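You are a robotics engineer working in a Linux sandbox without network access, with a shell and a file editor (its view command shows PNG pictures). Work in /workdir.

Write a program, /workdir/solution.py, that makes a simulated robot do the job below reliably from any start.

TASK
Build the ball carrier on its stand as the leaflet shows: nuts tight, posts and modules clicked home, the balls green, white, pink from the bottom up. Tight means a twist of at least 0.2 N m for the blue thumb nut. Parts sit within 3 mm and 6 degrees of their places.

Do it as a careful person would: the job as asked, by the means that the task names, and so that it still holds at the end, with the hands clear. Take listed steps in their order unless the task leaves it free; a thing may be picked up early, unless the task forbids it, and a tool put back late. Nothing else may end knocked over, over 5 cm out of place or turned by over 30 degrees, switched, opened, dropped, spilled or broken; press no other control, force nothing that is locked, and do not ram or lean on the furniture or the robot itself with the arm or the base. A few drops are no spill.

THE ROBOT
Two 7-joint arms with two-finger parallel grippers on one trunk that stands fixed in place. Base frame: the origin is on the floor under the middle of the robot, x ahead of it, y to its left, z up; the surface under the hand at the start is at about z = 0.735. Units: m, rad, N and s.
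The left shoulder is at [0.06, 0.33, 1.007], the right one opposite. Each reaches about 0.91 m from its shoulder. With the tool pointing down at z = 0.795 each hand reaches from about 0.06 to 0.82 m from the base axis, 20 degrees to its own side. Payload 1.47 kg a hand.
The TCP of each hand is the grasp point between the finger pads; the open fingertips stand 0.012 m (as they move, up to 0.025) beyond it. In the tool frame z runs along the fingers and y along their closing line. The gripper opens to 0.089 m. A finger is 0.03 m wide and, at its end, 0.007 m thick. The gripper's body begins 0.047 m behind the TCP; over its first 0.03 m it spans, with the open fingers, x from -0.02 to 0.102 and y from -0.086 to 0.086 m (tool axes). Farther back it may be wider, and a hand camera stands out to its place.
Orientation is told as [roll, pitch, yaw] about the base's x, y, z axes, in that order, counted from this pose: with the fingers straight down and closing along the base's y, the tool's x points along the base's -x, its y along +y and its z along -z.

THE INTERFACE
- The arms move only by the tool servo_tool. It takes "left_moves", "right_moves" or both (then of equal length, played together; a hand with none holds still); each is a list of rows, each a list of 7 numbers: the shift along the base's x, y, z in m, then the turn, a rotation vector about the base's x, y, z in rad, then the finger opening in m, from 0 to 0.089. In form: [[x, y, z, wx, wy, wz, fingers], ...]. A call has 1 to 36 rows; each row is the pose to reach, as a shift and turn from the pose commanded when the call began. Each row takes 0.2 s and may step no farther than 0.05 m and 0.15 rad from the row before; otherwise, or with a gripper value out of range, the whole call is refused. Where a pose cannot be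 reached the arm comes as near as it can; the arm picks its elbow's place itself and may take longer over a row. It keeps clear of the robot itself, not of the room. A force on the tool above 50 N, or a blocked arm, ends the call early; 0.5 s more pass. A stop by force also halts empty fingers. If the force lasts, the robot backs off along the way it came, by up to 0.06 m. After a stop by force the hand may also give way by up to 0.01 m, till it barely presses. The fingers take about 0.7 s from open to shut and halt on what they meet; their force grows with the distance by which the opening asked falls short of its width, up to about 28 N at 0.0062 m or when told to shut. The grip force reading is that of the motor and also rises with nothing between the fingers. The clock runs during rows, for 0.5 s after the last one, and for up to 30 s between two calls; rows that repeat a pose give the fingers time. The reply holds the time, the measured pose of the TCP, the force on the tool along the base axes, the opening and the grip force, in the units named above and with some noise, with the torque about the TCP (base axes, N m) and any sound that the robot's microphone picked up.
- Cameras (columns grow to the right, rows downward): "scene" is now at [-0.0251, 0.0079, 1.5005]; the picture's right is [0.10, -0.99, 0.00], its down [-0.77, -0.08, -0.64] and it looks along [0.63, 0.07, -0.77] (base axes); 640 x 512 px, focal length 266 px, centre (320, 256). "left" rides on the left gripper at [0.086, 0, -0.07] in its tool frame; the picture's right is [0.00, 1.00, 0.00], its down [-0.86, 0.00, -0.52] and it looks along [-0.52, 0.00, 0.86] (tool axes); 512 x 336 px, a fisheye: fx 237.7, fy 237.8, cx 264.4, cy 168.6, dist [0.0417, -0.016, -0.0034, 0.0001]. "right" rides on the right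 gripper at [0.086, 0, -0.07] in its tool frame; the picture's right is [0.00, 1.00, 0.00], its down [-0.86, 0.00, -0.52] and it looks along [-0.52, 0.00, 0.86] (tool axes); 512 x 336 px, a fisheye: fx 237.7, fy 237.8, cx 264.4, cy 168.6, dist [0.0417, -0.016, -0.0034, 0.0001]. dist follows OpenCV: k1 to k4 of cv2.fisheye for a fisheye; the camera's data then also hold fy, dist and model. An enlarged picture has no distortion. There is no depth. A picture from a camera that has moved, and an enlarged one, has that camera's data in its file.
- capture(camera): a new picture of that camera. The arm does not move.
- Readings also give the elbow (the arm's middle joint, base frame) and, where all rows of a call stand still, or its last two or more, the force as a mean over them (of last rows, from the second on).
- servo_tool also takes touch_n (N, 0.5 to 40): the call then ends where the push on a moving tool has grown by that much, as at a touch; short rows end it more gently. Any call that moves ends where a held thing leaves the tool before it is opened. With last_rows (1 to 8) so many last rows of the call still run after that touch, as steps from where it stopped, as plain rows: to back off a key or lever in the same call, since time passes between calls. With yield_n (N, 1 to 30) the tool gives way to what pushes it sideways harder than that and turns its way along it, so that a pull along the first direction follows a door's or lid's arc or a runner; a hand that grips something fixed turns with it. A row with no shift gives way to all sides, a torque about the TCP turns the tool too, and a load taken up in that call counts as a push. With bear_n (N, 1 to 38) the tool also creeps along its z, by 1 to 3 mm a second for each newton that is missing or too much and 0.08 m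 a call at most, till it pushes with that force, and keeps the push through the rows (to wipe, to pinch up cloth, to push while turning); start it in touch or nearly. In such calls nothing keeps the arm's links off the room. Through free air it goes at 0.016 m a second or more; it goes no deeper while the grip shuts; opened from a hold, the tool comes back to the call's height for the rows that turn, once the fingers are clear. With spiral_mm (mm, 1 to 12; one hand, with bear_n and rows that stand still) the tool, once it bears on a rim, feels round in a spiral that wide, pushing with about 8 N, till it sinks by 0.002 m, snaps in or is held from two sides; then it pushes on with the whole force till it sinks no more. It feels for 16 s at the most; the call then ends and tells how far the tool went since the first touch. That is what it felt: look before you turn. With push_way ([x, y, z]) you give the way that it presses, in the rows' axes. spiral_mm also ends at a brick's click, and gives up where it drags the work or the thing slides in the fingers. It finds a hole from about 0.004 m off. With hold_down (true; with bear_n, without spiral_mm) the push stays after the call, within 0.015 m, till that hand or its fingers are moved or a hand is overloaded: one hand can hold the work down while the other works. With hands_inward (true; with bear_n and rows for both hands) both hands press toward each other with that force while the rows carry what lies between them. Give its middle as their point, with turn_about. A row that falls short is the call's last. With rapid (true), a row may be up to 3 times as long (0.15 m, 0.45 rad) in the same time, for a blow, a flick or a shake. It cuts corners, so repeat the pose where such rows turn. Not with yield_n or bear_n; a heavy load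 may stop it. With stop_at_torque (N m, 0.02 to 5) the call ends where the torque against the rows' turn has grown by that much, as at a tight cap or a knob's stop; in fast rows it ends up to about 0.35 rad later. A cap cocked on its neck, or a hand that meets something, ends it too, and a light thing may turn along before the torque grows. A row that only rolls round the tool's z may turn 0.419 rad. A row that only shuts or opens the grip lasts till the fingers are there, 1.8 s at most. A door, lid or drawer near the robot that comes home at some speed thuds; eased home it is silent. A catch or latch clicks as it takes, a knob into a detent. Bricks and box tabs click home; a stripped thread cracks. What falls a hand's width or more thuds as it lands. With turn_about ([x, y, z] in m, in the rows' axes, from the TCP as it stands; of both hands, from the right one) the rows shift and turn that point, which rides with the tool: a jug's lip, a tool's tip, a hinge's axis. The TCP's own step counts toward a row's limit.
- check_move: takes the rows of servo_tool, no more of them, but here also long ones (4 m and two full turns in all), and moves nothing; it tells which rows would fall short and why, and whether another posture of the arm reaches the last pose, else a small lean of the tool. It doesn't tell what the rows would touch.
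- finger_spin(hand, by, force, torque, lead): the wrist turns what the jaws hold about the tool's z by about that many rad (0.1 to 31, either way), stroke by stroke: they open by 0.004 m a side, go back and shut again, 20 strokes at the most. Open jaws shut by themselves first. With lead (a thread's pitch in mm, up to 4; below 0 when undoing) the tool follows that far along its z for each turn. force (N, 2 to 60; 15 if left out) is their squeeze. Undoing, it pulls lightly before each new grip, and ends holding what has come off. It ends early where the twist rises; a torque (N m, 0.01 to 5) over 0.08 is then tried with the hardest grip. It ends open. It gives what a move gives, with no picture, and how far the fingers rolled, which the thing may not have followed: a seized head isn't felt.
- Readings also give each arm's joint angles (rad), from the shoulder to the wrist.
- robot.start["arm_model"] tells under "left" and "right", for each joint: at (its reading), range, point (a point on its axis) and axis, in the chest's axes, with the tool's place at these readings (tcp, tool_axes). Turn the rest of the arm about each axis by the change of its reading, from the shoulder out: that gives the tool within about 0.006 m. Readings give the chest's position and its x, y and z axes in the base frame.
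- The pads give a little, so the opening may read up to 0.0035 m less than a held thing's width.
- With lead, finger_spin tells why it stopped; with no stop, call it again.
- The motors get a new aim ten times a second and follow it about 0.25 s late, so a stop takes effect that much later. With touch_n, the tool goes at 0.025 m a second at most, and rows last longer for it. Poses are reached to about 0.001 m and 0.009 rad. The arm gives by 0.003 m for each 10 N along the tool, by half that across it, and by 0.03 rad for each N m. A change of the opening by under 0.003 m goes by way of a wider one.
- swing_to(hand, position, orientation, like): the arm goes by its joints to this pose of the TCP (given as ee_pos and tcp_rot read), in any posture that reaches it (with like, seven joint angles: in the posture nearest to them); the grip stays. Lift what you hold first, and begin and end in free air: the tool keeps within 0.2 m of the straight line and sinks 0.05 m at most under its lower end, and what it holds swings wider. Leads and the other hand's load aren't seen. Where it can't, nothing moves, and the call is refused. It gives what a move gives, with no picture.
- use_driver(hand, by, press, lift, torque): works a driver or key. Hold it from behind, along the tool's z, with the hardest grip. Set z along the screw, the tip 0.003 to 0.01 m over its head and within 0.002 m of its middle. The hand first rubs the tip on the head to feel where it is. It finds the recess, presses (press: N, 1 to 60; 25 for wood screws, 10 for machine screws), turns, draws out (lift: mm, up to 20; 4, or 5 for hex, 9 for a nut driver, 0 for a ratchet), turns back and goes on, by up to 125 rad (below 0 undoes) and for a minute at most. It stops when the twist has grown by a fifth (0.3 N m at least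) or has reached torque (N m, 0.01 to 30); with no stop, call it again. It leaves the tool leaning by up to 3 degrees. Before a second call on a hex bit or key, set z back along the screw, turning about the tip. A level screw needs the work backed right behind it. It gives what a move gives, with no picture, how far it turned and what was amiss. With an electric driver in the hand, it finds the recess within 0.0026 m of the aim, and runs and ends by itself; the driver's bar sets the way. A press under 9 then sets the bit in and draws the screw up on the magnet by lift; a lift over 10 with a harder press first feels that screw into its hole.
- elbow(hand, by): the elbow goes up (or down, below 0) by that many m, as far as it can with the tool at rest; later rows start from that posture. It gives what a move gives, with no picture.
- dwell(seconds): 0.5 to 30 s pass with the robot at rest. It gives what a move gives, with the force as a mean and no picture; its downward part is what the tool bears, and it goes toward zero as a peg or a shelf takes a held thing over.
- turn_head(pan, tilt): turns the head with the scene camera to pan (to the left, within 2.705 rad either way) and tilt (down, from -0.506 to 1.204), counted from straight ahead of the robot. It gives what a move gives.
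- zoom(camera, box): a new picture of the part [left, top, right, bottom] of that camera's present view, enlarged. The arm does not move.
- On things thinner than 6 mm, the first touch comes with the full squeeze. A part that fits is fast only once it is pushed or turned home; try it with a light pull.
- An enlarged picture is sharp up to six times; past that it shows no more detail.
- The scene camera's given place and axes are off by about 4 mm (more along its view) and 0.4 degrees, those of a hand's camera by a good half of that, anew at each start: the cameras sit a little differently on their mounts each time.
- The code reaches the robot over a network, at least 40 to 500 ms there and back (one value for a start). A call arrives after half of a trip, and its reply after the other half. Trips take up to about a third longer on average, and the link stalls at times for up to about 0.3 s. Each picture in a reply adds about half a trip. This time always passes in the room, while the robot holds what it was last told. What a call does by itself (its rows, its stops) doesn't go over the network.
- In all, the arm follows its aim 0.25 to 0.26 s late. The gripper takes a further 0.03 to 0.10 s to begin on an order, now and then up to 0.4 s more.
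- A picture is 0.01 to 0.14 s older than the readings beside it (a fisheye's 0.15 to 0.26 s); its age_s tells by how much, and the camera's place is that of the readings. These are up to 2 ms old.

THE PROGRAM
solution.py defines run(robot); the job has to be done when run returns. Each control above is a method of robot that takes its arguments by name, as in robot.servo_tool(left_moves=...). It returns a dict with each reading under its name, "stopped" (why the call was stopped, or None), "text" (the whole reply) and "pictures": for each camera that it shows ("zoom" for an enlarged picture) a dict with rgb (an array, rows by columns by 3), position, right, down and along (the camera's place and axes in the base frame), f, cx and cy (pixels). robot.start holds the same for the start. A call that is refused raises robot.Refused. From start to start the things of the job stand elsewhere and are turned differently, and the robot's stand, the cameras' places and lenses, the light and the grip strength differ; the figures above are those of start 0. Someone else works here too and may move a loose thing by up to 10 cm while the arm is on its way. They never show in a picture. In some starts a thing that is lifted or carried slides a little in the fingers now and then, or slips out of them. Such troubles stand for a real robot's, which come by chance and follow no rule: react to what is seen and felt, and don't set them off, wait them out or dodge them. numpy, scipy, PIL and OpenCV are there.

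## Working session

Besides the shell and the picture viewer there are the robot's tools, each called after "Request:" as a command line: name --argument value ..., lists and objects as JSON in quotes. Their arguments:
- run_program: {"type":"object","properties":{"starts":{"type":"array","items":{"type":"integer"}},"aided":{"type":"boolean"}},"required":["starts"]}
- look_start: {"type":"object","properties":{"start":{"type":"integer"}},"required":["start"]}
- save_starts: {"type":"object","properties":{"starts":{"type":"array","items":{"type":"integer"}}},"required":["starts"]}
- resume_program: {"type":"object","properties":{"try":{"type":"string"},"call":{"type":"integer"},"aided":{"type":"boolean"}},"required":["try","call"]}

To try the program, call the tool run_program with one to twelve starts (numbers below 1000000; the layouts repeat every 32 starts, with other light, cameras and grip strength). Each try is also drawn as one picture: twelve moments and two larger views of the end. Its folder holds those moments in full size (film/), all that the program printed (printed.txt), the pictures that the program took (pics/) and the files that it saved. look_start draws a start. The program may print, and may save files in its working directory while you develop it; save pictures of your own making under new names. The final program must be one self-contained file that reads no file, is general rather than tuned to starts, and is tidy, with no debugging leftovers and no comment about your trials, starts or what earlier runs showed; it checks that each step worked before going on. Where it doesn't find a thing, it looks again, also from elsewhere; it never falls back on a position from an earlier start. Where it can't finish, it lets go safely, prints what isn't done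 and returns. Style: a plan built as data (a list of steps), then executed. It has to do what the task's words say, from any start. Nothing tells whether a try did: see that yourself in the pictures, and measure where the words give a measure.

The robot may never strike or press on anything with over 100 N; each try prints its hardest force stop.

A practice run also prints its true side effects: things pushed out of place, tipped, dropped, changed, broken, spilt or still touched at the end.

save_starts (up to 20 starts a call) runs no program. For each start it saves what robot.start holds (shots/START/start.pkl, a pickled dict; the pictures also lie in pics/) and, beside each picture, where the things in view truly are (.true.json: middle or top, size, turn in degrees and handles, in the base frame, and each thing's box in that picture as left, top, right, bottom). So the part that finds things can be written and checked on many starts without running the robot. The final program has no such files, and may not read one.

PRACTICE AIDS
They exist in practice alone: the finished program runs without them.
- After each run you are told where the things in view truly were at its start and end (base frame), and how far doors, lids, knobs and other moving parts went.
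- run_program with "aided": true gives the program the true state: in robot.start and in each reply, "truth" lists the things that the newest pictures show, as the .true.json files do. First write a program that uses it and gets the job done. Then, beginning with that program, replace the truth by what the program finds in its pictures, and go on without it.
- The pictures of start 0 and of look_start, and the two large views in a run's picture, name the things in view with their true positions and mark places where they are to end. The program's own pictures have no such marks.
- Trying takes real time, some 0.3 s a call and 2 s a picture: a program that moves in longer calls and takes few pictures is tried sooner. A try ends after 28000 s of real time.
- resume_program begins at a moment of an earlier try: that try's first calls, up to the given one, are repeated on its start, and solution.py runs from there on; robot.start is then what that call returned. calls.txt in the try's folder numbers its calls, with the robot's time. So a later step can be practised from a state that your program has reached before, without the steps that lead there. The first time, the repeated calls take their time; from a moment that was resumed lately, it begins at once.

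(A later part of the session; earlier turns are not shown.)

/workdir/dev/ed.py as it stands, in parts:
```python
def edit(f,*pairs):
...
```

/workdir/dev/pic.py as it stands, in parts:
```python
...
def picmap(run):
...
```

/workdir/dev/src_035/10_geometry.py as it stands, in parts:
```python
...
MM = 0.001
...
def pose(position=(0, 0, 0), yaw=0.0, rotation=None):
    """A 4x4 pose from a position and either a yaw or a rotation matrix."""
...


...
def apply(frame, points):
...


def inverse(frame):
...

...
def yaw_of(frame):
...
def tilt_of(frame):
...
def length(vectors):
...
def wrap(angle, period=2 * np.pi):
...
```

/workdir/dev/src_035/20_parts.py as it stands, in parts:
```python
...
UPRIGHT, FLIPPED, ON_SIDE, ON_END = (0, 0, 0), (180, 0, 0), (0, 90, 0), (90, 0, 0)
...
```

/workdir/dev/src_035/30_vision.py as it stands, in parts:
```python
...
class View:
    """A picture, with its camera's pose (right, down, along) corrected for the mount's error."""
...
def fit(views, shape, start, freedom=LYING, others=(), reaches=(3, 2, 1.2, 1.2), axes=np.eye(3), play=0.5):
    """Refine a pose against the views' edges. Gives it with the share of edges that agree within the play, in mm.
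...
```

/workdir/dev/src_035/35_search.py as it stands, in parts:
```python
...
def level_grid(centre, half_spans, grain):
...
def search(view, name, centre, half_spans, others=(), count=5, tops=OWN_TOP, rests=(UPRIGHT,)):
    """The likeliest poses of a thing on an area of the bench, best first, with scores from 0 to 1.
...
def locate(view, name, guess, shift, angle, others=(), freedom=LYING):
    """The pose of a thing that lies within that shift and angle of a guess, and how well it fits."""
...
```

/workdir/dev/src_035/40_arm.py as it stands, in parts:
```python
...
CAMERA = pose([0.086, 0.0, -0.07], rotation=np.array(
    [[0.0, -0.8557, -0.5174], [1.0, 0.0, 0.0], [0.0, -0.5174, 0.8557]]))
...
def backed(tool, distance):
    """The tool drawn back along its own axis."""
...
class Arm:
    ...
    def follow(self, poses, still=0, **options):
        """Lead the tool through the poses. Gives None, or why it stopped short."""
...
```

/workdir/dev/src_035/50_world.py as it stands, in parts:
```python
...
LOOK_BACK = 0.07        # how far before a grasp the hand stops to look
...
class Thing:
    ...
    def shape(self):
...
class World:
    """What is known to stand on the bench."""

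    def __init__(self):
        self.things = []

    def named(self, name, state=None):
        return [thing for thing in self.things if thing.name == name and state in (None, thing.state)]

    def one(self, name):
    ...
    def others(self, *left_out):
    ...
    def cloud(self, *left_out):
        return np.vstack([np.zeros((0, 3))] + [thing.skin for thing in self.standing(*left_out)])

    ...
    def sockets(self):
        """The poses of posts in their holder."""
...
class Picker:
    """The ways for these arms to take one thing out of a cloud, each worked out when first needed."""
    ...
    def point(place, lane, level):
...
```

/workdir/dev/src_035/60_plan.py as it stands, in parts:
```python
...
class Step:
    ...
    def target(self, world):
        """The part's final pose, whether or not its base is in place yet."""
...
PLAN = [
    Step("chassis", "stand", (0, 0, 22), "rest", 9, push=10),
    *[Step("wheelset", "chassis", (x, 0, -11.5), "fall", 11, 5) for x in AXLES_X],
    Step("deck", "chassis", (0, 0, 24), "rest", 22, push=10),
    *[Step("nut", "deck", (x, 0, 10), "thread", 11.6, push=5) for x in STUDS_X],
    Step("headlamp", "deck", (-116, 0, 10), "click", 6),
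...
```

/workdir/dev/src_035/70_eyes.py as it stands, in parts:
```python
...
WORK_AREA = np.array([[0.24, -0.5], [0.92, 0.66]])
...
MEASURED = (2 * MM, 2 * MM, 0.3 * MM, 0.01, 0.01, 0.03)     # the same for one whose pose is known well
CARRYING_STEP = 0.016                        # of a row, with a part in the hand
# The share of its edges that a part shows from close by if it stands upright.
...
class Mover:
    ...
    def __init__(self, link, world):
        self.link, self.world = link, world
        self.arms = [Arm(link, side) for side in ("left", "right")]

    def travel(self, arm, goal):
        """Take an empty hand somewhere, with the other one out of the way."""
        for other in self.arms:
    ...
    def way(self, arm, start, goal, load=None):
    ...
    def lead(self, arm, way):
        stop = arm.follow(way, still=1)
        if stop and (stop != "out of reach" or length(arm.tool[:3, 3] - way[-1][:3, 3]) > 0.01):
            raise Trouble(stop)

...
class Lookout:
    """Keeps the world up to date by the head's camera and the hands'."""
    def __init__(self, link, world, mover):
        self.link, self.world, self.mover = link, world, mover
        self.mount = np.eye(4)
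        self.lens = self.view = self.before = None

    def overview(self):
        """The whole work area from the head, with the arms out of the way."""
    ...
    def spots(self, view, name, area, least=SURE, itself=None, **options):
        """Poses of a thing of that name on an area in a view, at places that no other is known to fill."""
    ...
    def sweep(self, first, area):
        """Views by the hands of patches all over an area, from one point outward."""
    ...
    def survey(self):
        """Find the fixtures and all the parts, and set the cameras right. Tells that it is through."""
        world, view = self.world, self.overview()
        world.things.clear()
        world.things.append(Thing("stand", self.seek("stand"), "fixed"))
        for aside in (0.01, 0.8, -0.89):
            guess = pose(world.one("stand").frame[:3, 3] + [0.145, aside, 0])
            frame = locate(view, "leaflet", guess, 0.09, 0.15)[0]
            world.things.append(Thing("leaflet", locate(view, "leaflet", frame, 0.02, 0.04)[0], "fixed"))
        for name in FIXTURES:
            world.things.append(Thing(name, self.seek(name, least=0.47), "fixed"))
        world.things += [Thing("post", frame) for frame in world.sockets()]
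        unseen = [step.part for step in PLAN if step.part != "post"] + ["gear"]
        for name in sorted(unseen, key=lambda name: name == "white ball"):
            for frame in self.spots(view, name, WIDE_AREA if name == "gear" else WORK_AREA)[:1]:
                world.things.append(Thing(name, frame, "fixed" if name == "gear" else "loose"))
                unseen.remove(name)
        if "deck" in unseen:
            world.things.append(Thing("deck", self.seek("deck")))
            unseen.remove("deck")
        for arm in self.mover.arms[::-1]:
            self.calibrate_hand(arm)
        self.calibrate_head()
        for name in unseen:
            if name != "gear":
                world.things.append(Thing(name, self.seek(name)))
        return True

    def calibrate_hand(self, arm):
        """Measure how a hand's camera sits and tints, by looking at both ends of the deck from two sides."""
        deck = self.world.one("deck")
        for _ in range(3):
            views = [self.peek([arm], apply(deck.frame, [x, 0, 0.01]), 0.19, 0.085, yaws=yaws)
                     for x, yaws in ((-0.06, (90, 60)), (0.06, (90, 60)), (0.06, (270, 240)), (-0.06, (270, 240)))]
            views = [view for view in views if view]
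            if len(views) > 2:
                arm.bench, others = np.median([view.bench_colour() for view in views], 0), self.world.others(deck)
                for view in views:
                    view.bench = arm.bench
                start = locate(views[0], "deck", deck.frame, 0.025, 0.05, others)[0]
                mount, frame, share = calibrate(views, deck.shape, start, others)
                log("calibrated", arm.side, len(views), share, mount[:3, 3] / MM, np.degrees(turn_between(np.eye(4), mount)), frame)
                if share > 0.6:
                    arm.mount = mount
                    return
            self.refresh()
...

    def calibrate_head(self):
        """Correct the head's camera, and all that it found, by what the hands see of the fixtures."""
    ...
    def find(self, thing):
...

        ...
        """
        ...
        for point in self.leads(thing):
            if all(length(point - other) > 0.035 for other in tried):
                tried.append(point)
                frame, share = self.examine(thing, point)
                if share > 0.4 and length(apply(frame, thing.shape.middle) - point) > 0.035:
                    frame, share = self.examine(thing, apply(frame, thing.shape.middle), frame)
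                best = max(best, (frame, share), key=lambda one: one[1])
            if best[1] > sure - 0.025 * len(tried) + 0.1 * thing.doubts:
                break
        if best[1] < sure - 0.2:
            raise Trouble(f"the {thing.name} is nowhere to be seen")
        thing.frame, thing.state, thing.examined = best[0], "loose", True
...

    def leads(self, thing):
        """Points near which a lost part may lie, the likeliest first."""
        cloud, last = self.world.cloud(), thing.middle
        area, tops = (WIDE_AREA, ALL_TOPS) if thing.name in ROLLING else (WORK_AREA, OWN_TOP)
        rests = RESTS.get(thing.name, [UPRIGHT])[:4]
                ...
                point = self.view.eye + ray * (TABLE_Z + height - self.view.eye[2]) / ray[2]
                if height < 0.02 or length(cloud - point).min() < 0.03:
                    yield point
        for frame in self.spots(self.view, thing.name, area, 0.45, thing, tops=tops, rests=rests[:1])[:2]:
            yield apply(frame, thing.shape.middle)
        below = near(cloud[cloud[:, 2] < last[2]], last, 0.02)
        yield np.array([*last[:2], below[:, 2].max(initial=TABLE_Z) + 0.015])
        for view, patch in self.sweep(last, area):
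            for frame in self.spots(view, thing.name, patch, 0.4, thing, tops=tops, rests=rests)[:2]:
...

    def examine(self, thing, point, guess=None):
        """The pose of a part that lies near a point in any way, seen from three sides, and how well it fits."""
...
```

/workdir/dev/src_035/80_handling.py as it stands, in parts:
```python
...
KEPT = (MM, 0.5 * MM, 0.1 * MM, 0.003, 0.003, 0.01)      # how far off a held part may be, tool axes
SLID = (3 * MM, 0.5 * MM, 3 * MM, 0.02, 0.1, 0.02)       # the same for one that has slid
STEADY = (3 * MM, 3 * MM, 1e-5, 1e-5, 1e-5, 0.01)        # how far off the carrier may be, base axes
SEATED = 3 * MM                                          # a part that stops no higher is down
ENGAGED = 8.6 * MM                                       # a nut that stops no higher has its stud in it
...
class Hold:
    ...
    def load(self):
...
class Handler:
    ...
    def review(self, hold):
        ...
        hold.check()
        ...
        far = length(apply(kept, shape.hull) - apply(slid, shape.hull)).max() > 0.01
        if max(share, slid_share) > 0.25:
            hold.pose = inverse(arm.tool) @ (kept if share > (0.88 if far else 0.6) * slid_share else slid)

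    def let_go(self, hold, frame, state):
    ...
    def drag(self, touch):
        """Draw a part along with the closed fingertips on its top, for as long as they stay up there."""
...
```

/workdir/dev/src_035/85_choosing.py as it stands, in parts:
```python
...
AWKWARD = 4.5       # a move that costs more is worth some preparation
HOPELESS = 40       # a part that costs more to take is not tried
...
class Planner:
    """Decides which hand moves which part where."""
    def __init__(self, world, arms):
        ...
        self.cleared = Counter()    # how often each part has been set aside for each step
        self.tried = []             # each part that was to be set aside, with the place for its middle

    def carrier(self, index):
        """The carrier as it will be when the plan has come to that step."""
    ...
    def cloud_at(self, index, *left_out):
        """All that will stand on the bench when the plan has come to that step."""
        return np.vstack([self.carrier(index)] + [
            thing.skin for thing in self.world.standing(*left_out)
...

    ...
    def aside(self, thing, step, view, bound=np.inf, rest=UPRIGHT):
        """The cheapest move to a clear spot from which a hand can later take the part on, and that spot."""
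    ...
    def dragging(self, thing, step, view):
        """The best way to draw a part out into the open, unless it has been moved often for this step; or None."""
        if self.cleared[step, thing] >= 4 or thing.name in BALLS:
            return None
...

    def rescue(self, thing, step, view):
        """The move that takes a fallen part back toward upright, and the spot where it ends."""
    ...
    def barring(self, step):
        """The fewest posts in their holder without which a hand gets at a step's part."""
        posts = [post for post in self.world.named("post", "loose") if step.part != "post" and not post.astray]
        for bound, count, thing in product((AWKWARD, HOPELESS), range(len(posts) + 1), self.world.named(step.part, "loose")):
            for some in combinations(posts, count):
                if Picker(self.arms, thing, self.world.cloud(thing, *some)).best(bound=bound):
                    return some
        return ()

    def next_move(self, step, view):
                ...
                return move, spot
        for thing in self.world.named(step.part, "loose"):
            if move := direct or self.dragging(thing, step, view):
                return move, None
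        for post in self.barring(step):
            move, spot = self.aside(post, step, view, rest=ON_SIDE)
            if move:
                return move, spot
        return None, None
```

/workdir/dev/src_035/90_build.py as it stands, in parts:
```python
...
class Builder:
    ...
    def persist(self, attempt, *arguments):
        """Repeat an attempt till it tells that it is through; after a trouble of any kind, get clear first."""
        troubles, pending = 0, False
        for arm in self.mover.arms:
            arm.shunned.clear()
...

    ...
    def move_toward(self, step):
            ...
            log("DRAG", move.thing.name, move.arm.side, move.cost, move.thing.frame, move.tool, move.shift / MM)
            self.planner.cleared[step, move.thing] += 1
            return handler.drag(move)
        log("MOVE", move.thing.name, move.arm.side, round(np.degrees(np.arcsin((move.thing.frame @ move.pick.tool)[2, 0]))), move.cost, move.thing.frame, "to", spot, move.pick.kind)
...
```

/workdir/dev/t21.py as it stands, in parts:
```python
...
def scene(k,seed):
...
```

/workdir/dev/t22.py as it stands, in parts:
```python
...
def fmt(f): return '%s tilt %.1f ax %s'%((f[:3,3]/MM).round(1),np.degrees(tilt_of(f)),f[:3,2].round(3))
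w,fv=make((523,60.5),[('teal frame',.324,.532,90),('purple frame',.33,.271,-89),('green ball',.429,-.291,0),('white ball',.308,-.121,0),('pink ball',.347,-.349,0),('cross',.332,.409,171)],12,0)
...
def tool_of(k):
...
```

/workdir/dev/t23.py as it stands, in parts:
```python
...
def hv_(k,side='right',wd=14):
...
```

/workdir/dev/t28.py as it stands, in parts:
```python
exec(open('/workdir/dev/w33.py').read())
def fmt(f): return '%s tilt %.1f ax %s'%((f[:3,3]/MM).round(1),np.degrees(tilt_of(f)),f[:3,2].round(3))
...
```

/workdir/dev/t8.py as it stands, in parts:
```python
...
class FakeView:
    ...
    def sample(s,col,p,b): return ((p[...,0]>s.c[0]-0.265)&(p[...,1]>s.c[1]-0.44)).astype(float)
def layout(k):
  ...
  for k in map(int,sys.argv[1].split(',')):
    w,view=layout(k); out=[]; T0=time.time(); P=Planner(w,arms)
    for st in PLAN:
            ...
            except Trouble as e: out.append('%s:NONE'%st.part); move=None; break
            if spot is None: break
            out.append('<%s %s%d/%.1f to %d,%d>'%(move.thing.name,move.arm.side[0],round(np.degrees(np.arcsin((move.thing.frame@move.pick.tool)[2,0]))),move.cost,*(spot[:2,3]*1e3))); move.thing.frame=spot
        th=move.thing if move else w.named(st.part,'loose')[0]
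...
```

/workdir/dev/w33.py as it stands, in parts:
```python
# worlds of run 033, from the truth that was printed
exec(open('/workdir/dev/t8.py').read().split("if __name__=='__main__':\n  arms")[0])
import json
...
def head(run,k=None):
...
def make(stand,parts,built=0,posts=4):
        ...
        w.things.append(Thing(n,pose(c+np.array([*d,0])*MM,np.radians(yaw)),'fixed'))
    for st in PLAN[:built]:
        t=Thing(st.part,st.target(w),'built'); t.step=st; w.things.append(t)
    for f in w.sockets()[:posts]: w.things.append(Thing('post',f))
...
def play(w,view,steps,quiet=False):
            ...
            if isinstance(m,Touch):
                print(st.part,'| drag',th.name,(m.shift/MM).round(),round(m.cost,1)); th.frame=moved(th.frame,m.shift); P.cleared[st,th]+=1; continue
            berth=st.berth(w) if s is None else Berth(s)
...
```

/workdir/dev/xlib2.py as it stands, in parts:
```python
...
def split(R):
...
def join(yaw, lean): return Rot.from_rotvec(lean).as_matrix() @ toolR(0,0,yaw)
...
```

```bash
cd /workdir && cat > dev/t30.py <<'E'
exec(open('/workdir/dev/t23.py').read().split("for ks in ((454")[0])
res=pickle.load(open('/tmp/res163.pkl','rb'))
w.things.append(Thing('post',w.sockets()[0]))
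th=Thing('post',res[413]); th.examined=True; w.things.append(th); P=Planner(w,arms)
m,s=P.rescue(th,PLAN[12],fv); print(m.arm.side,m.cost,m.pick.kind,s)
t448=tool_of(448)@inverse(CAMERA)
for key in (413,423):
  ih=inverse(backed(t448,-LOOK_BACK))@res[key]; print('in hand',np.degrees(np.arctan2(ih[0,2],-ih[2,2])).round(1),(ih[:3,3]/MM).round(1))
  for ks in ((454,455),(462,463),(471,472)):
    vs=[hv_(k)[0] for k in ks]; tool=hv_(ks[0])[1]; out=[]
    for fr,re_ in ((KEPT,(2,1.2,1.2)),(SLID,(6,4,3,2,1.2,1.2))):
        f,s=fit(vs,sh,tool@ih,fr,w.others(th),re_,tool[:3,:3]); r=inverse(tool)@f
        out.append('%.0f/%.2f(%.1f,%.1f) foot %s'%(np.degrees(np.arctan2(r[0,2],-r[2,2])),s,r[0,3]/MM,r[2,3]/MM,(f[:3,3]/MM).round(1)))
    print(ks,' '.join(out))
deck=w.one('deck')
for k in (456,464,473,481,515):
    v,tool=hv_(k); v.jaws.append((sh,tool@ih)); f,s=fit([v],deck.shape,deck.frame,STEADY,w.others(deck,th),(4,3,2,1.2,1.2)); print(k,round(s,2),(apply(f@inverse(deck.frame),PLAN[12].target(w)[:3,3])/MM).round(1))
pk=Picker(arms,th,w.cloud(th)); 
for rest in (UPRIGHT,ON_SIDE):
    m,s=P.aside(th,PLAN[12],fv,rest=rest); print(rest,m and (m.arm.side,m.cost,m.pick.kind,fmt(s)))
E
python dev/t30.py | tail -n +6
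```

```text
left 16.93711507850857 (2, 0, 0, -52, np.float64(-0.0), np.float64(20.0)) None
in hand -52.4 [40.5 -2.2 43.6]
(454, 455) -52/0.26(39.7,43.6) foot [501.9 108.  813.9] -64/0.32(48.5,23.7) foot [480.9 108.2 819.2]
(462, 463) -52/0.33(40.3,43.6) foot [504.2 105.1 814.3] -60/0.32(44.0,35.7) foot [495.8 107.7 816.3]
(471, 472) -52/0.40(39.6,43.6) foot [519.7 106.3 814.8] -51/0.72(38.6,45.2) foot [521.6 108.6 815. ]
in hand -51.9 [40.7 -1.5 39.6]
(454, 455) -52/0.53(40.8,39.7) foot [498.2 110.  815.4] -82/0.33(49.2,19.7) foot [477.3 108.6 821.1]
(462, 463) -52/0.49(41.2,39.6) foot [500.6 107.9 816. ] -66/0.36(47.5,29.1) foot [488.5 107.1 817.6]
(471, 472) -52/0.59(40.8,39.7) foot [515.6 108.8 815.3] -52/0.75(39.0,44.7) foot [521.  108.7 814.9]
456 0.65 [499.9 108.2 791. ]
464 0.66 [499.6 108.1 791. ]
473 0.65 [501.5 108.2 791. ]
481 0.65 [500.8 108.5 791. ]
515 0.57 [501.6 108.3 791. ]
(0, 0, 0) ('left', np.float64(16.93711507850857), (2, 0, 0, -52, np.float64(-0.0), np.float64(20.0)), '[ 581.  -262.5  750. ] tilt 0.0 ax [0. 0. 1.]')
(0, 90, 0) ('right', np.float64(11.552428720304118), (2, 0, 0, 90, 0.0, 6.5), '[383.    7.7 742.8] tilt 90.0 ax [0. 1. 0.]')
```

```bash
cd /workdir && python - <<'E'
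exec(open('dev/ed.py').read())
edit('80_handling.py',
('''        if max(share, slid_share) > 0.25:
            hold.pose = inverse(arm.tool) @ (kept if share > (0.88 if far else 0.6) * slid_share else slid)
''','''        if slid_share > max(0.38, share / (0.88 if far and slid_share > 0.62 else 0.6)):
            hold.pose = inverse(arm.tool) @ slid
        elif share > 0.25:
            hold.pose = inverse(arm.tool) @ kept
'''),
('''STEADY = (3 * MM, 3 * MM, 1e-5, 1e-5, 1e-5, 0.01)        # how far off the carrier may be, base axes
''',''))
edit('50_world.py',
('''        self.things = []

''','''        self.things = []
        self.wall = np.zeros((0, 3))

'''),
('np.vstack([np.zeros((0, 3))] + [thing.skin','np.vstack([self.wall] + [thing.skin'),
('"""What is known to stand on the bench."""','"""What is known to stand on the bench, and points on the wall behind it."""'))
edit('70_eyes.py',
('''CARRYING_STEP =''','''STEADY = (3 * MM, 3 * MM, 1e-5, 1e-5, 1e-5, 0.01)           # and for one of those that stands level
CARRYING_STEP ='''),
('''for side in ("left", "right")]

''','''for side in ("left", "right")]
        self.wary = False       # a hand has run into something unknown, so the hands go slowly and stop at a touch

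'''),
('''        stop = arm.follow(way, still=1)
        if stop and (stop != "out of reach" or length(arm.tool[:3, 3] - way[-1][:3, 3]) > 0.01):
''','''        stop = arm.follow(way, still=1, **({"touch_n": 10} if self.wary else {}))
        if stop and (stop != "out of reach" or length(arm.tool[:3, 3] - way[-1][:3, 3]) > 0.01):
            self.wary = self.wary or "force" in stop or "block" in stop
'''),
('''        self.lens = self.view = self.before = None
''','''        self.lens = self.view = self.before = None
        self.broken_off = []    # points at which a close look went wrong
'''),
('''        for aside in (0.01, 0.8, -0.89):
            guess = pose(world.one("stand").frame[:3, 3] + [0.145, aside, 0])
            frame = locate(view, "leaflet", guess, 0.09, 0.15)[0]
            world.things.append(Thing("leaflet", locate(view, "leaflet", frame, 0.02, 0.04)[0], "fixed"))
''','''        self.find_leaflets()
        self.find_wall()
'''),
('''        self.calibrate_head()
        for name''','''        self.calibrate_head()
        self.find_wall()
        for name'''),
('''    def calibrate_hand(self, arm):''','''    def find_leaflets(self):
        """Find the leaflet behind the stand, and those of the jobs on either side."""
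        whole = View(self.lens, self.mount)
        for aside, span in ((0, 0.15), (0.8, 0.04), (-0.89, 0.04)):
            frame = pose(self.world.one("stand").frame[:3, 3] + [0.13, aside, 0])
            frame = locate(whole, "leaflet", locate(whole, "leaflet", frame, span, span)[0], span / 4, span / 3)[0]
            frame = locate(self.view, "leaflet", frame, 0.012, 0.015, freedom=STEADY)[0]
            self.world.things.append(Thing("leaflet", frame, "fixed"))

    def find_wall(self):
        """Find where the bench ends behind the stand, and take the wall to begin a little short of that."""
        stand = self.world.one("stand").frame
        frame = pose(stand[:3, 3], wrap(yaw_of(stand), np.pi / 2))
        grid = level_grid(np.array([0.5, 0.1, 0]), (0.25, 0.5), 3 * MM)
        bench = self.view.sample(np.full(len(grid), "bench"), apply(frame, grid), 1).mean(1)
        depth = grid[np.argmax(bench[:-6] - bench[6:]), 0, 0]
        self.world.wall = apply(frame, list(product([depth], np.arange(-1.1, 1.1, 0.015), np.arange(0, 0.55, 0.015))))

    def calibrate_hand(self, arm):'''),
('''            if all(length(point - other) > 0.035 for other in tried):
                tried.append(point)
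                frame, share = self.examine(thing, point)
                if share > 0.4 and length(apply(frame, thing.shape.middle) - point) > 0.035:
                    frame, share = self.examine(thing, apply(frame, thing.shape.middle), frame)
                best = max(best, (frame, share), key=lambda one: one[1])
''','''            if sum(length(point - other) < 0.035 for other in 2 * tried + self.broken_off) < 2:
                self.broken_off.append(point)
                best = max(best, self.follow_up(thing, point), key=lambda one: one[1])
                tried.append(self.broken_off.pop())
'''),
('''        if best[1] < sure - 0.2:
''','''        self.broken_off.clear()
        if best[1] < sure - 0.2:
'''),
('''    def leads(self, thing):''','''    def follow_up(self, thing, point):
        """Examine a part near a point, and again if it seems to lie to one side. If both agree, the better fit counts."""
        first = self.examine(thing, point)
        if first[1] < 0.4 or length(apply(first[0], thing.shape.middle) - point) < 0.035:
            return first
        second = self.examine(thing, apply(first[0], thing.shape.middle), first[0])
        agreed = second[1] > 0.4 and length(apply(first[0], thing.shape.hull) - apply(second[0], thing.shape.hull)).max() < 8 * MM
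        return first if agreed and first[1] > second[1] + 0.1 else second

    def leads(self, thing):'''),
('''        cloud, last = self.world.cloud(), thing.middle
''','''        cloud, last, back = self.world.cloud(), thing.middle, self.world.wall[:, 0].mean()
'''),
('''                if height < 0.02 or length(cloud - point).min() < 0.03:
                    yield point
        for frame in self.spots(self.view, thing.name, area, 0.45, thing, tops=tops, rests=rests[:1])[:2]:
            yield apply(frame, thing.shape.middle)
''','''                if point[0] + height < back + 0.03 and (height < 0.02 or length(cloud - point).min() < 0.03):
                    yield point
'''),
('''        for view, patch in self.sweep(last, area):''','''        for frame in self.spots(self.view, thing.name, area, 0.45, thing, tops=tops, rests=rests[:1])[:2]:
            yield apply(frame, thing.shape.middle)
        for view, patch in self.sweep(last, area):'''))
edit('85_choosing.py',
('np.vstack([self.carrier(index)] + [','np.vstack([self.world.wall, self.carrier(index)] + ['),
('''        self.tried = []  ''','''        self.dragged = Counter()    # and how often it has been drawn along the bench
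        self.tried = []  '''),
('''unless it has been moved often for this step; or None."""
        if self.cleared[step, thing] >= 4''','''unless that was done often for this step; or None."""
        if self.dragged[step, thing] >= 4'''),
('''        """The fewest posts in their holder without which a hand gets at a step's part."""
        posts = [post for post in self.world.named("post", "loose") if step.part != "post" and not post.astray]
        for bound, count, thing in product((AWKWARD, HOPELESS), range(len(posts) + 1), self.world.named(step.part, "loose")):
            for some in combinations(posts, count):
                if Picker(self.arms, thing, self.world.cloud(thing, *some)).best(bound=bound):
                    return some
        return ()
''','''        """The fewest posts in their holder without which a hand brings a step's part, or at least gets at it."""
        world, berth = self.world, step.berth(self.world)
        posts = [post for post in world.named("post", "loose") if step.part != "post" and not post.astray]
        pickers = [(some, Picker(self.arms, thing, world.cloud(thing, *some))) for count in range(len(posts) + 1)
                   for some in combinations(posts, count) for thing in world.named(step.part, "loose")]
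        for goal, bound in ((berth, 1.5 * AWKWARD), (berth, 3 * AWKWARD), (None, AWKWARD), (None, HOPELESS)):
            for some, picker in pickers:
                if picker.best(goal, bound):
                    return some
        return ()
'''),
('''        for thing in self.world.named(step.part, "loose"):
            if move := direct or self.dragging(thing, step, view):
                return move, None
        for post in self.barring(step):
            move, spot = self.aside(post, step, view, rest=ON_SIDE)
            if move:
                return move, spot
        return None, None''','''        for post in () if direct else self.barring(step):
            move, spot = self.aside(post, step, view, rest=ON_SIDE)
            if move:
                return move, spot
        for thing in self.world.named(step.part, "loose"):
            if move := direct or self.dragging(thing, step, view):
                return move, None
        return None, None'''))
edit('90_build.py',
('''            self.planner.cleared[step, move.thing] += 1
            return handler.drag(move)''','''            self.planner.dragged[step, move.thing] += 1
            return handler.drag(move)'''),
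('''        troubles, pending = 0, False
''','''        troubles, pending, self.mover.wary = 0, False, False
'''))
s=open('dev/w33.py').read()
s=s.replace("    for st in PLAN[:built]:\n        t=Thing","    w.wall=c+list(product([0.358],np.arange(-1.1,1.1,0.015),np.arange(0,0.55,0.015)))\n    for st in PLAN[:built]:\n        t=Thing").replace("P.cleared[st,th]+=1; continue","P.dragged[st,th]+=1; continue")
open('dev/w33.py','w').write(s)
s=open('dev/t8.py').read()
s=s.replace("    w,view=layout(k); out=[]","    w,view=layout(k); w.wall=w.one('stand').frame[:3,3]+list(product([0.358],np.arange(-1.1,1.1,0.015),np.arange(0,0.55,0.015))); out=[]")
s=s.replace("            if spot is None: break\n            out","            if move is None or isinstance(move,Touch): out.append('%s:%s'%(st.part,'DRAG' if move else 'NONE')); move=None; break\n            if spot is None: break\n            move.thing.examined=tilt_of(spot)>0.1\n            out")
open('dev/t8.py','w').write(s)
E
cat dev/common.py | head -20; sed -n '/^def apply/,/^$/p;/^def wrap/,/^$/p' src/10_geometry.py
cat > dev/t24.py <<'E'
exec(open('/workdir/dev/w33.py').read())
def fullp(R):
    f=sorted(glob.glob(f'/workdir/runs/{R}/pics/*scene.png'))[-1]; d=json.load(open(f[:-3]+'json')); d['rgb']=cv2.imread(f)[...,::-1]; return d
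for R in sorted(x.split('/')[-1] for x in glob.glob('/workdir/runs/03[45]_*')):
    pics=picmap(R); hv=head(R,sorted(pics)[1]); st=search(hv,'stand',WORK_AREA.mean(0),np.ptp(WORK_AREA,axis=0)/2)[0][0]
    w=World(); w.things.append(Thing('stand',st,'fixed')); l=Lookout(None,w,None); l.view=hv; l.lens=fullp(R); l.find_leaflets(); l.find_wall()
    print(R[9:],'yaw %.1f'%np.degrees(yaw_of(st)),'  '.join('%s y%.0f'%(((t.frame-st)[:2,3]/MM).round(),np.degrees(yaw_of(t.frame))) for t in w.named('leaflet')),'wall',((w.wall[:,0].mean()-st[0,3])/MM).round(),len(w.wall))
E
python dev/t24.py
```

```text
import glob, pickle, sys, inspect
for f in sorted(glob.glob('/workdir/src/*.py')): exec(compile(open(f).read(),f,'exec'))
exec(open('/workdir/dev/models.py').read())
sys.path.insert(0,'/workdir/dev')
from orth import pack
np.set_printoptions(precision=2,suppress=True,linewidth=200)
def draw(view,shape,frame,others=(),scale=1.0,reach=1.5,im=None):
    if im is None: im=(255*(view.picture['rgb'][:,:,::-1]/255.)**0.75).astype(np.uint8)
    im=cv2.resize(im,None,fx=scale,fy=scale,interpolation=cv2.INTER_AREA if scale<1 else cv2.INTER_CUBIC)
    P,N,C=outline(view,shape,frame,others)
    if len(P):
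        o,w=edge_offsets(view,P,N,C,reach*MM)
        for (u,v),oo,ww in zip((view.project(P)*scale-0.5),o,w):
            cv2.circle(im,(int(u*8),int(v*8)),8,(0,255,0) if ww>0.5 and abs(oo)<max(0.5*MM,view.pixel_size(P[0])) else (0,0,255),-1,cv2.LINE_AA,3)
    return im
def fitdims(views,builder,frame,names,freedom=LYING,reaches=(3,2,1.2,1,1),pitch=2.5,**init):
    d={k:v.default for k,v in inspect.signature(builder).parameters.items()}; d.update(init); d0=dict(d)
    frames=frame if isinstance(frame,list) else [frame]; groups=views if isinstance(frame,list) else [views]
    for reach in reaches:
        sh=Shape(builder(**d),pitch); alts=[Shape(builder(**{**d,k:d[k]+1e-5}),pitch) for k in names]
def apply(frame, points):
    return np.asarray(points) @ frame[:3, :3].T + frame[:3, 3]

def wrap(angle, period=2 * np.pi):
    return (angle + period / 2) % period - period / 2

52 yaw -90.3 [163.  -8.] y0  [150. 810.] y-0  [ 109. -889.] y-0 wall 362.0 5439
158 yaw -90.3 [153.  -2.] y-0  [150. 799.] y-0  [ 114. -868.] y-0 wall 368.0 5439
160 yaw -90.5 [139.  42.] y-4  [159. 757.] y-1  [ 106. -898.] y-1 wall 371.0 5439
161 yaw -90.1 [164.  83.] y0  [151. 803.] y-0  [ 108. -886.] y-0 wall 362.0 5439
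162 yaw -90.2 [131. -16.] y2  [150. 802.] y-0  [ 110. -881.] y-0 wall 359.0 5439
163 yaw -89.7 [150. -91.] y-3  [141. 799.] y0  [ 121. -895.] y0 wall 359.0 5439
164 yaw -89.8 [162.   9.] y1  [145. 799.] y0  [ 119. -896.] y0 wall 362.0 5439
165 yaw -90.0 [145.  23.] y-1  [145. 806.] y0  [ 115. -893.] y0 wall 359.0 5439
166 yaw -89.5 [149.   4.] y1  [143. 808.] y0  [ 119. -896.] y-1 wall 365.0 5439
167 yaw -90.0 [149.  23.] y-2  [146. 800.] y0  [ 115. -893.] y0 wall 359.0 5439
168 yaw -90.2 [160. -22.] y-0  [155. 790.] y-0  [ 110. -901.] y-0 wall 368.0 5439
169 yaw -90.2 [150.   2.] y2  [151. 808.] y-0  [ 108. -890.] y-1 wall 362.0 5439
170 yaw -90.1 [143. -23.] y3  [147. 797.] y0  [ 115. -895.] y0 wall 362.0 5439
```

```bash
cd /workdir; ls; ls dev | tr '\n' ' '; wc -l src/*; diff -r dev/src_035 src | wc -l
```

```text
__pycache__
dev
pics
runs
shots
solution.py
src
start0
bench_ex.py build.sh common.py d1.py d2.py devlog.py devrun.py dl.py drops.py e1.py ed.py ex.py exs.py final.py final_033.txt final_035.txt geo.py lg.sh lint.py m8.pkl mk.py models.py mont.py nutstat.py orth.py pic.py probestat.py r1.py r2.py r_data.py r_drag.py r_exp.py r_survey.py r_tip.py revstat.py revstat2.py rr.py rv.py sightstat.py src_033 src_035 stat_ex.py t1.py t10.py t11.py t12.py t13.py t14.py t15.py t16.py t17.py t18.py t19.py t2.py t20.py t21.py t22.py t23.py t24.py t25.py t26.py t27.py t28.py t29.py t3.py t30.py t4.py t5.py t6.py t7.py t8.py t9.py top.py verstat.py w33.py xlib.py xlib2.py    256 src/10_geometry.py
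   184 src/20_parts.py
   258 src/30_vision.py
   180 src/35_search.py
   230 src/40_arm.py
   399 src/50_world.py
    60 src/60_plan.py
   377 src/70_eyes.py
   370 src/80_handling.py
   298 src/85_choosing.py
   131 src/90_build.py
  2743 total
150
```

```bash
cd /workdir; diff -ru dev/src_035 src
```

```text
diff -ru dev/src_035/50_world.py src/50_world.py
--- dev/src_035/50_world.py	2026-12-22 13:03:19.875019313 +0000
+++ src/50_world.py	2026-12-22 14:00:40.290567468 +0000
@@ -44,10 +44,11 @@
 
 
 class World:
-    """What is known to stand on the bench."""
+    """What is known to stand on the bench, and points on the wall behind it."""
 
     def __init__(self):
         self.things = []
+        self.wall = np.zeros((0, 3))
 
     def named(self, name, state=None):
         return [thing for thing in self.things if thing.name == name and state in (None, thing.state)]
@@ -62,7 +63,7 @@
         return [(thing.shape, thing.frame) for thing in self.standing(*left_out)]
 
     def cloud(self, *left_out):
-        return np.vstack([np.zeros((0, 3))] + [thing.skin for thing in self.standing(*left_out)])
+        return np.vstack([self.wall] + [thing.skin for thing in self.standing(*left_out)])
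 
     def vacant(self, name, frame, itself=None):
         """Whether a thing of that name could be at that pose without being, or being in, another; a peg may."""
diff -ru dev/src_035/70_eyes.py src/70_eyes.py
--- dev/src_035/70_eyes.py	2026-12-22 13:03:19.875035573 +0000
+++ src/70_eyes.py	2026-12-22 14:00:40.291430488 +0000
@@ -8,6 +8,7 @@
 RECOGNISED = 0.72                            # the same for the share of a lost part's edges
 PROPPED = (1, 1, 6 * MM, 0.04, 0.04, 1)      # the freedom of a thing that may lie on a tray
 MEASURED = (2 * MM, 2 * MM, 0.3 * MM, 0.01, 0.01, 0.03)     # the same for one whose pose is known well
+STEADY = (3 * MM, 3 * MM, 1e-5, 1e-5, 1e-5, 0.01)           # and for one of those that stands level
 CARRYING_STEP = 0.016                        # of a row, with a part in the hand
 # The share of its edges that a part shows from close by if it stands upright.
 LEAST_SHARE = {"chassis": 0.35, "nut": 0.6, "headlamp": 0.68, "motor": 0.55, "battery": 0.72, "receiver": 0.65}
@@ -19,6 +20,7 @@
     def __init__(self, link, world):
         self.link, self.world = link, world
         self.arms = [Arm(link, side) for side in ("left", "right")]
+        self.wary = False       # a hand has run into something unknown, so the hands go slowly and stop at a touch
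 
     def travel(self, arm, goal):
         """Take an empty hand somewhere, with the other one out of the way."""
@@ -37,8 +39,9 @@
         return resampled([start] + path, CARRYING_STEP if load else 0.035)
 
     def lead(self, arm, way):
-        stop = arm.follow(way, still=1)
+        stop = arm.follow(way, still=1, **({"touch_n": 10} if self.wary else {}))
         if stop and (stop != "out of reach" or length(arm.tool[:3, 3] - way[-1][:3, 3]) > 0.01):
+            self.wary = self.wary or "force" in stop or "block" in stop
             raise Trouble(stop)
 
     def swing(self, arm, goal):
@@ -87,6 +90,7 @@
         self.link, self.world, self.mover = link, world, mover
         self.mount = np.eye(4)
         self.lens = self.view = self.before = None
+        self.broken_off = []    # points at which a close look went wrong
 
     def overview(self):
         """The whole work area from the head, with the arms out of the way."""
@@ -142,10 +146,8 @@
         world, view = self.world, self.overview()
         world.things.clear()
         world.things.append(Thing("stand", self.seek("stand"), "fixed"))
-        for aside in (0.01, 0.8, -0.89):
-            guess = pose(world.one("stand").frame[:3, 3] + [0.145, aside, 0])
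-            frame = locate(view, "leaflet", guess, 0.09, 0.15)[0]
-            world.things.append(Thing("leaflet", locate(view, "leaflet", frame, 0.02, 0.04)[0], "fixed"))
+        self.find_leaflets()
+        self.find_wall()
         for name in FIXTURES:
             world.things.append(Thing(name, self.seek(name, least=0.47), "fixed"))
         world.things += [Thing("post", frame) for frame in world.sockets()]
@@ -160,11 +162,30 @@
         for arm in self.mover.arms[::-1]:
             self.calibrate_hand(arm)
         self.calibrate_head()
+        self.find_wall()
         for name in unseen:
             if name != "gear":
                 world.things.append(Thing(name, self.seek(name)))
         return True
 
+    def find_leaflets(self):
+        """Find the leaflet behind the stand, and those of the jobs on either side."""
+        whole = View(self.lens, self.mount)
+        for aside, span in ((0, 0.15), (0.8, 0.04), (-0.89, 0.04)):
+            frame = pose(self.world.one("stand").frame[:3, 3] + [0.13, aside, 0])
+            frame = locate(whole, "leaflet", locate(whole, "leaflet", frame, span, span)[0], span / 4, span / 3)[0]
+            frame = locate(self.view, "leaflet", frame, 0.012, 0.015, freedom=STEADY)[0]
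+            self.world.things.append(Thing("leaflet", frame, "fixed"))
+
+    def find_wall(self):
+        """Find where the bench ends behind the stand, and take the wall to begin a little short of that."""
+        stand = self.world.one("stand").frame
+        frame = pose(stand[:3, 3], wrap(yaw_of(stand), np.pi / 2))
+        grid = level_grid(np.array([0.5, 0.1, 0]), (0.25, 0.5), 3 * MM)
+        bench = self.view.sample(np.full(len(grid), "bench"), apply(frame, grid), 1).mean(1)
+        depth = grid[np.argmax(bench[:-6] - bench[6:]), 0, 0]
+        self.world.wall = apply(frame, list(product([depth], np.arange(-1.1, 1.1, 0.015), np.arange(0, 0.55, 0.015))))
+
     def calibrate_hand(self, arm):
         """Measure how a hand's camera sits and tints, by looking at both ends of the deck from two sides."""
         deck = self.world.one("deck")
@@ -238,33 +259,41 @@
         """
         tried, best, sure = [], (None, 0), min(RECOGNISED, LEAST_SHARE.get(thing.name, 1) + 0.2)
         for point in self.leads(thing):
-            if all(length(point - other) > 0.035 for other in tried):
-                tried.append(point)
-                frame, share = self.examine(thing, point)
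-                if share > 0.4 and length(apply(frame, thing.shape.middle) - point) > 0.035:
-                    frame, share = self.examine(thing, apply(frame, thing.shape.middle), frame)
-                best = max(best, (frame, share), key=lambda one: one[1])
+            if sum(length(point - other) < 0.035 for other in 2 * tried + self.broken_off) < 2:
+                self.broken_off.append(point)
+                best = max(best, self.follow_up(thing, point), key=lambda one: one[1])
+                tried.append(self.broken_off.pop())
             if best[1] > sure - 0.025 * len(tried) + 0.1 * thing.doubts:
                 break
+        self.broken_off.clear()
         if best[1] < sure - 0.2:
             raise Trouble(f"the {thing.name} is nowhere to be seen")
         thing.frame, thing.state, thing.examined = best[0], "loose", True
         log("found", thing.name, thing.frame, thing.astray)
 
+    def follow_up(self, thing, point):
+        """Examine a part near a point, and again if it seems to lie to one side. If both agree, the better fit counts."""
+        first = self.examine(thing, point)
+        if first[1] < 0.4 or length(apply(first[0], thing.shape.middle) - point) < 0.035:
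+            return first
+        second = self.examine(thing, apply(first[0], thing.shape.middle), first[0])
+        agreed = second[1] > 0.4 and length(apply(first[0], thing.shape.hull) - apply(second[0], thing.shape.hull)).max() < 8 * MM
+        return first if agreed and first[1] > second[1] + 0.1 else second
+
     def leads(self, thing):
         """Points near which a lost part may lie, the likeliest first."""
-        cloud, last = self.world.cloud(), thing.middle
+        cloud, last, back = self.world.cloud(), thing.middle, self.world.wall[:, 0].mean()
         area, tops = (WIDE_AREA, ALL_TOPS) if thing.name in ROLLING else (WORK_AREA, OWN_TOP)
         rests = RESTS.get(thing.name, [UPRIGHT])[:4]
         for ray in changes(self.view, self.before or self.view, thing.shape, area):
             for height in (0.015, 0.07, 0.15, 0.24):
                 point = self.view.eye + ray * (TABLE_Z + height - self.view.eye[2]) / ray[2]
-                if height < 0.02 or length(cloud - point).min() < 0.03:
+                if point[0] + height < back + 0.03 and (height < 0.02 or length(cloud - point).min() < 0.03):
                     yield point
-        for frame in self.spots(self.view, thing.name, area, 0.45, thing, tops=tops, rests=rests[:1])[:2]:
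-            yield apply(frame, thing.shape.middle)
         below = near(cloud[cloud[:, 2] < last[2]], last, 0.02)
         yield np.array([*last[:2], below[:, 2].max(initial=TABLE_Z) + 0.015])
+        for frame in self.spots(self.view, thing.name, area, 0.45, thing, tops=tops, rests=rests[:1])[:2]:
+            yield apply(frame, thing.shape.middle)
         for view, patch in self.sweep(last, area):
             for frame in self.spots(view, thing.name, patch, 0.4, thing, tops=tops, rests=rests)[:2]:
                 yield apply(frame, thing.shape.middle)
diff -ru dev/src_035/80_handling.py src/80_handling.py
--- dev/src_035/80_handling.py	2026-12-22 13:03:19.875087183 +0000
+++ src/80_handling.py	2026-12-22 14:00:40.289805508 +0000
@@ -3,7 +3,6 @@
 SQUEEZE = 0.02                                           # how far short of a part's width the jaws aim
 KEPT = (MM, 0.5 * MM, 0.1 * MM, 0.003, 0.003, 0.01)      # how far off a held part may be, tool axes
 SLID = (3 * MM, 0.5 * MM, 3 * MM, 0.02, 0.1, 0.02)       # the same for one that has slid
-STEADY = (3 * MM, 3 * MM, 1e-5, 1e-5, 1e-5, 0.01)        # how far off the carrier may be, base axes
 SEATED = 3 * MM                                          # a part that stops no higher is down
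 ENGAGED = 8.6 * MM                                       # a nut that stops no higher has its stud in it
 THREAD_PITCH = 1.25                                      # mm
@@ -127,8 +126,10 @@
         slid, slid_share = fit(views, shape, hold.frame, SLID, others, (6, 4, 3, 2, 1.2, 1.2), arm.tool[:3, :3])
         log("review", hold.frame, "kept", share, kept, "slid", slid_share, slid, arm.width / MM)
         far = length(apply(kept, shape.hull) - apply(slid, shape.hull)).max() > 0.01
-        if max(share, slid_share) > 0.25:
-            hold.pose = inverse(arm.tool) @ (kept if share > (0.88 if far else 0.6) * slid_share else slid)
+        if slid_share > max(0.38, share / (0.88 if far and slid_share > 0.62 else 0.6)):
+            hold.pose = inverse(arm.tool) @ slid
+        elif share > 0.25:
+            hold.pose = inverse(arm.tool) @ kept
 
     def let_go(self, hold, frame, state):
         """Open the jaws as far as there is room for, and draw the hand back."""
diff -ru dev/src_035/85_choosing.py src/85_choosing.py
--- dev/src_035/85_choosing.py	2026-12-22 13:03:19.875067413 +0000
+++ src/85_choosing.py	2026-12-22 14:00:40.291875478 +0000
@@ -36,6 +36,7 @@
         self.world, self.arms = world, arms
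         self.passed = {}            # where each part lay when it was found to be out of the way
         self.cleared = Counter()    # how often each part has been set aside for each step
+        self.dragged = Counter()    # and how often it has been drawn along the bench
         self.tried = []             # each part that was to be set aside, with the place for its middle
 
     def carrier(self, index):
@@ -45,7 +46,7 @@
 
     def cloud_at(self, index, *left_out):
         """All that will stand on the bench when the plan has come to that step."""
-        return np.vstack([self.carrier(index)] + [
+        return np.vstack([self.world.wall, self.carrier(index)] + [
             thing.skin for thing in self.world.standing(*left_out)
             if thing.state == "fixed" or thing.state == "loose" and turn_of(thing.name) >= index])
 
@@ -230,8 +231,8 @@
         return chosen[:12]
 
     def dragging(self, thing, step, view):
-        """The best way to draw a part out into the open, unless it has been moved often for this step; or None."""
-        if self.cleared[step, thing] >= 4 or thing.name in BALLS:
+        """The best way to draw a part out into the open, unless that was done often for this step; or None."""
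+        if self.dragged[step, thing] >= 4 or thing.name in BALLS:
             return None
         best, bound, later, points = None, np.inf, self.cloud_at(turn_of(thing.name), thing), tops_of(thing)
         for rank, shift in enumerate(self.slides(thing, view, later)):
@@ -258,11 +259,14 @@
         return self.clear_away(thing, step, view, rest=same)
 
     def barring(self, step):
-        """The fewest posts in their holder without which a hand gets at a step's part."""
-        posts = [post for post in self.world.named("post", "loose") if step.part != "post" and not post.astray]
-        for bound, count, thing in product((AWKWARD, HOPELESS), range(len(posts) + 1), self.world.named(step.part, "loose")):
-            for some in combinations(posts, count):
-                if Picker(self.arms, thing, self.world.cloud(thing, *some)).best(bound=bound):
+        """The fewest posts in their holder without which a hand brings a step's part, or at least gets at it."""
+        world, berth = self.world, step.berth(self.world)
+        posts = [post for post in world.named("post", "loose") if step.part != "post" and not post.astray]
+        pickers = [(some, Picker(self.arms, thing, world.cloud(thing, *some))) for count in range(len(posts) + 1)
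+                   for some in combinations(posts, count) for thing in world.named(step.part, "loose")]
+        for goal, bound in ((berth, 1.5 * AWKWARD), (berth, 3 * AWKWARD), (None, AWKWARD), (None, HOPELESS)):
+            for some, picker in pickers:
+                if picker.best(goal, bound):
                     return some
         return ()
 
@@ -284,11 +288,11 @@
             move, spot = self.clear_away(thing, step, view, bound)
             if move:
                 return move, spot
-        for thing in self.world.named(step.part, "loose"):
-            if move := direct or self.dragging(thing, step, view):
-                return move, None
-        for post in self.barring(step):
+        for post in () if direct else self.barring(step):
             move, spot = self.aside(post, step, view, rest=ON_SIDE)
             if move:
                 return move, spot
+        for thing in self.world.named(step.part, "loose"):
+            if move := direct or self.dragging(thing, step, view):
+                return move, None
         return None, None
diff -ru dev/src_035/90_build.py src/90_build.py
--- dev/src_035/90_build.py	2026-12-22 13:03:19.875053553 +0000
+++ src/90_build.py	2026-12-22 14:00:40.292329288 +0000
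@@ -17,7 +17,7 @@
 
     def persist(self, attempt, *arguments):
         """Repeat an attempt till it tells that it is through; after a trouble of any kind, get clear first."""
-        troubles, pending = 0, False
+        troubles, pending, self.mover.wary = 0, False, False
         for arm in self.mover.arms:
             arm.shunned.clear()
         for _ in range(MOVES):
@@ -76,7 +76,7 @@
             raise Trouble(f"no hand can bring the {step.part}")
         if isinstance(move, Touch):
             log("DRAG", move.thing.name, move.arm.side, move.cost, move.thing.frame, move.tool, move.shift / MM)
-            self.planner.cleared[step, move.thing] += 1
+            self.planner.dragged[step, move.thing] += 1
             return handler.drag(move)
         log("MOVE", move.thing.name, move.arm.side, round(np.degrees(np.arcsin((move.thing.frame @ move.pick.tool)[2, 0]))), move.cost, move.thing.frame, "to", spot, move.pick.kind)
         goal = move.thing.frame @ move.pick.tool
```

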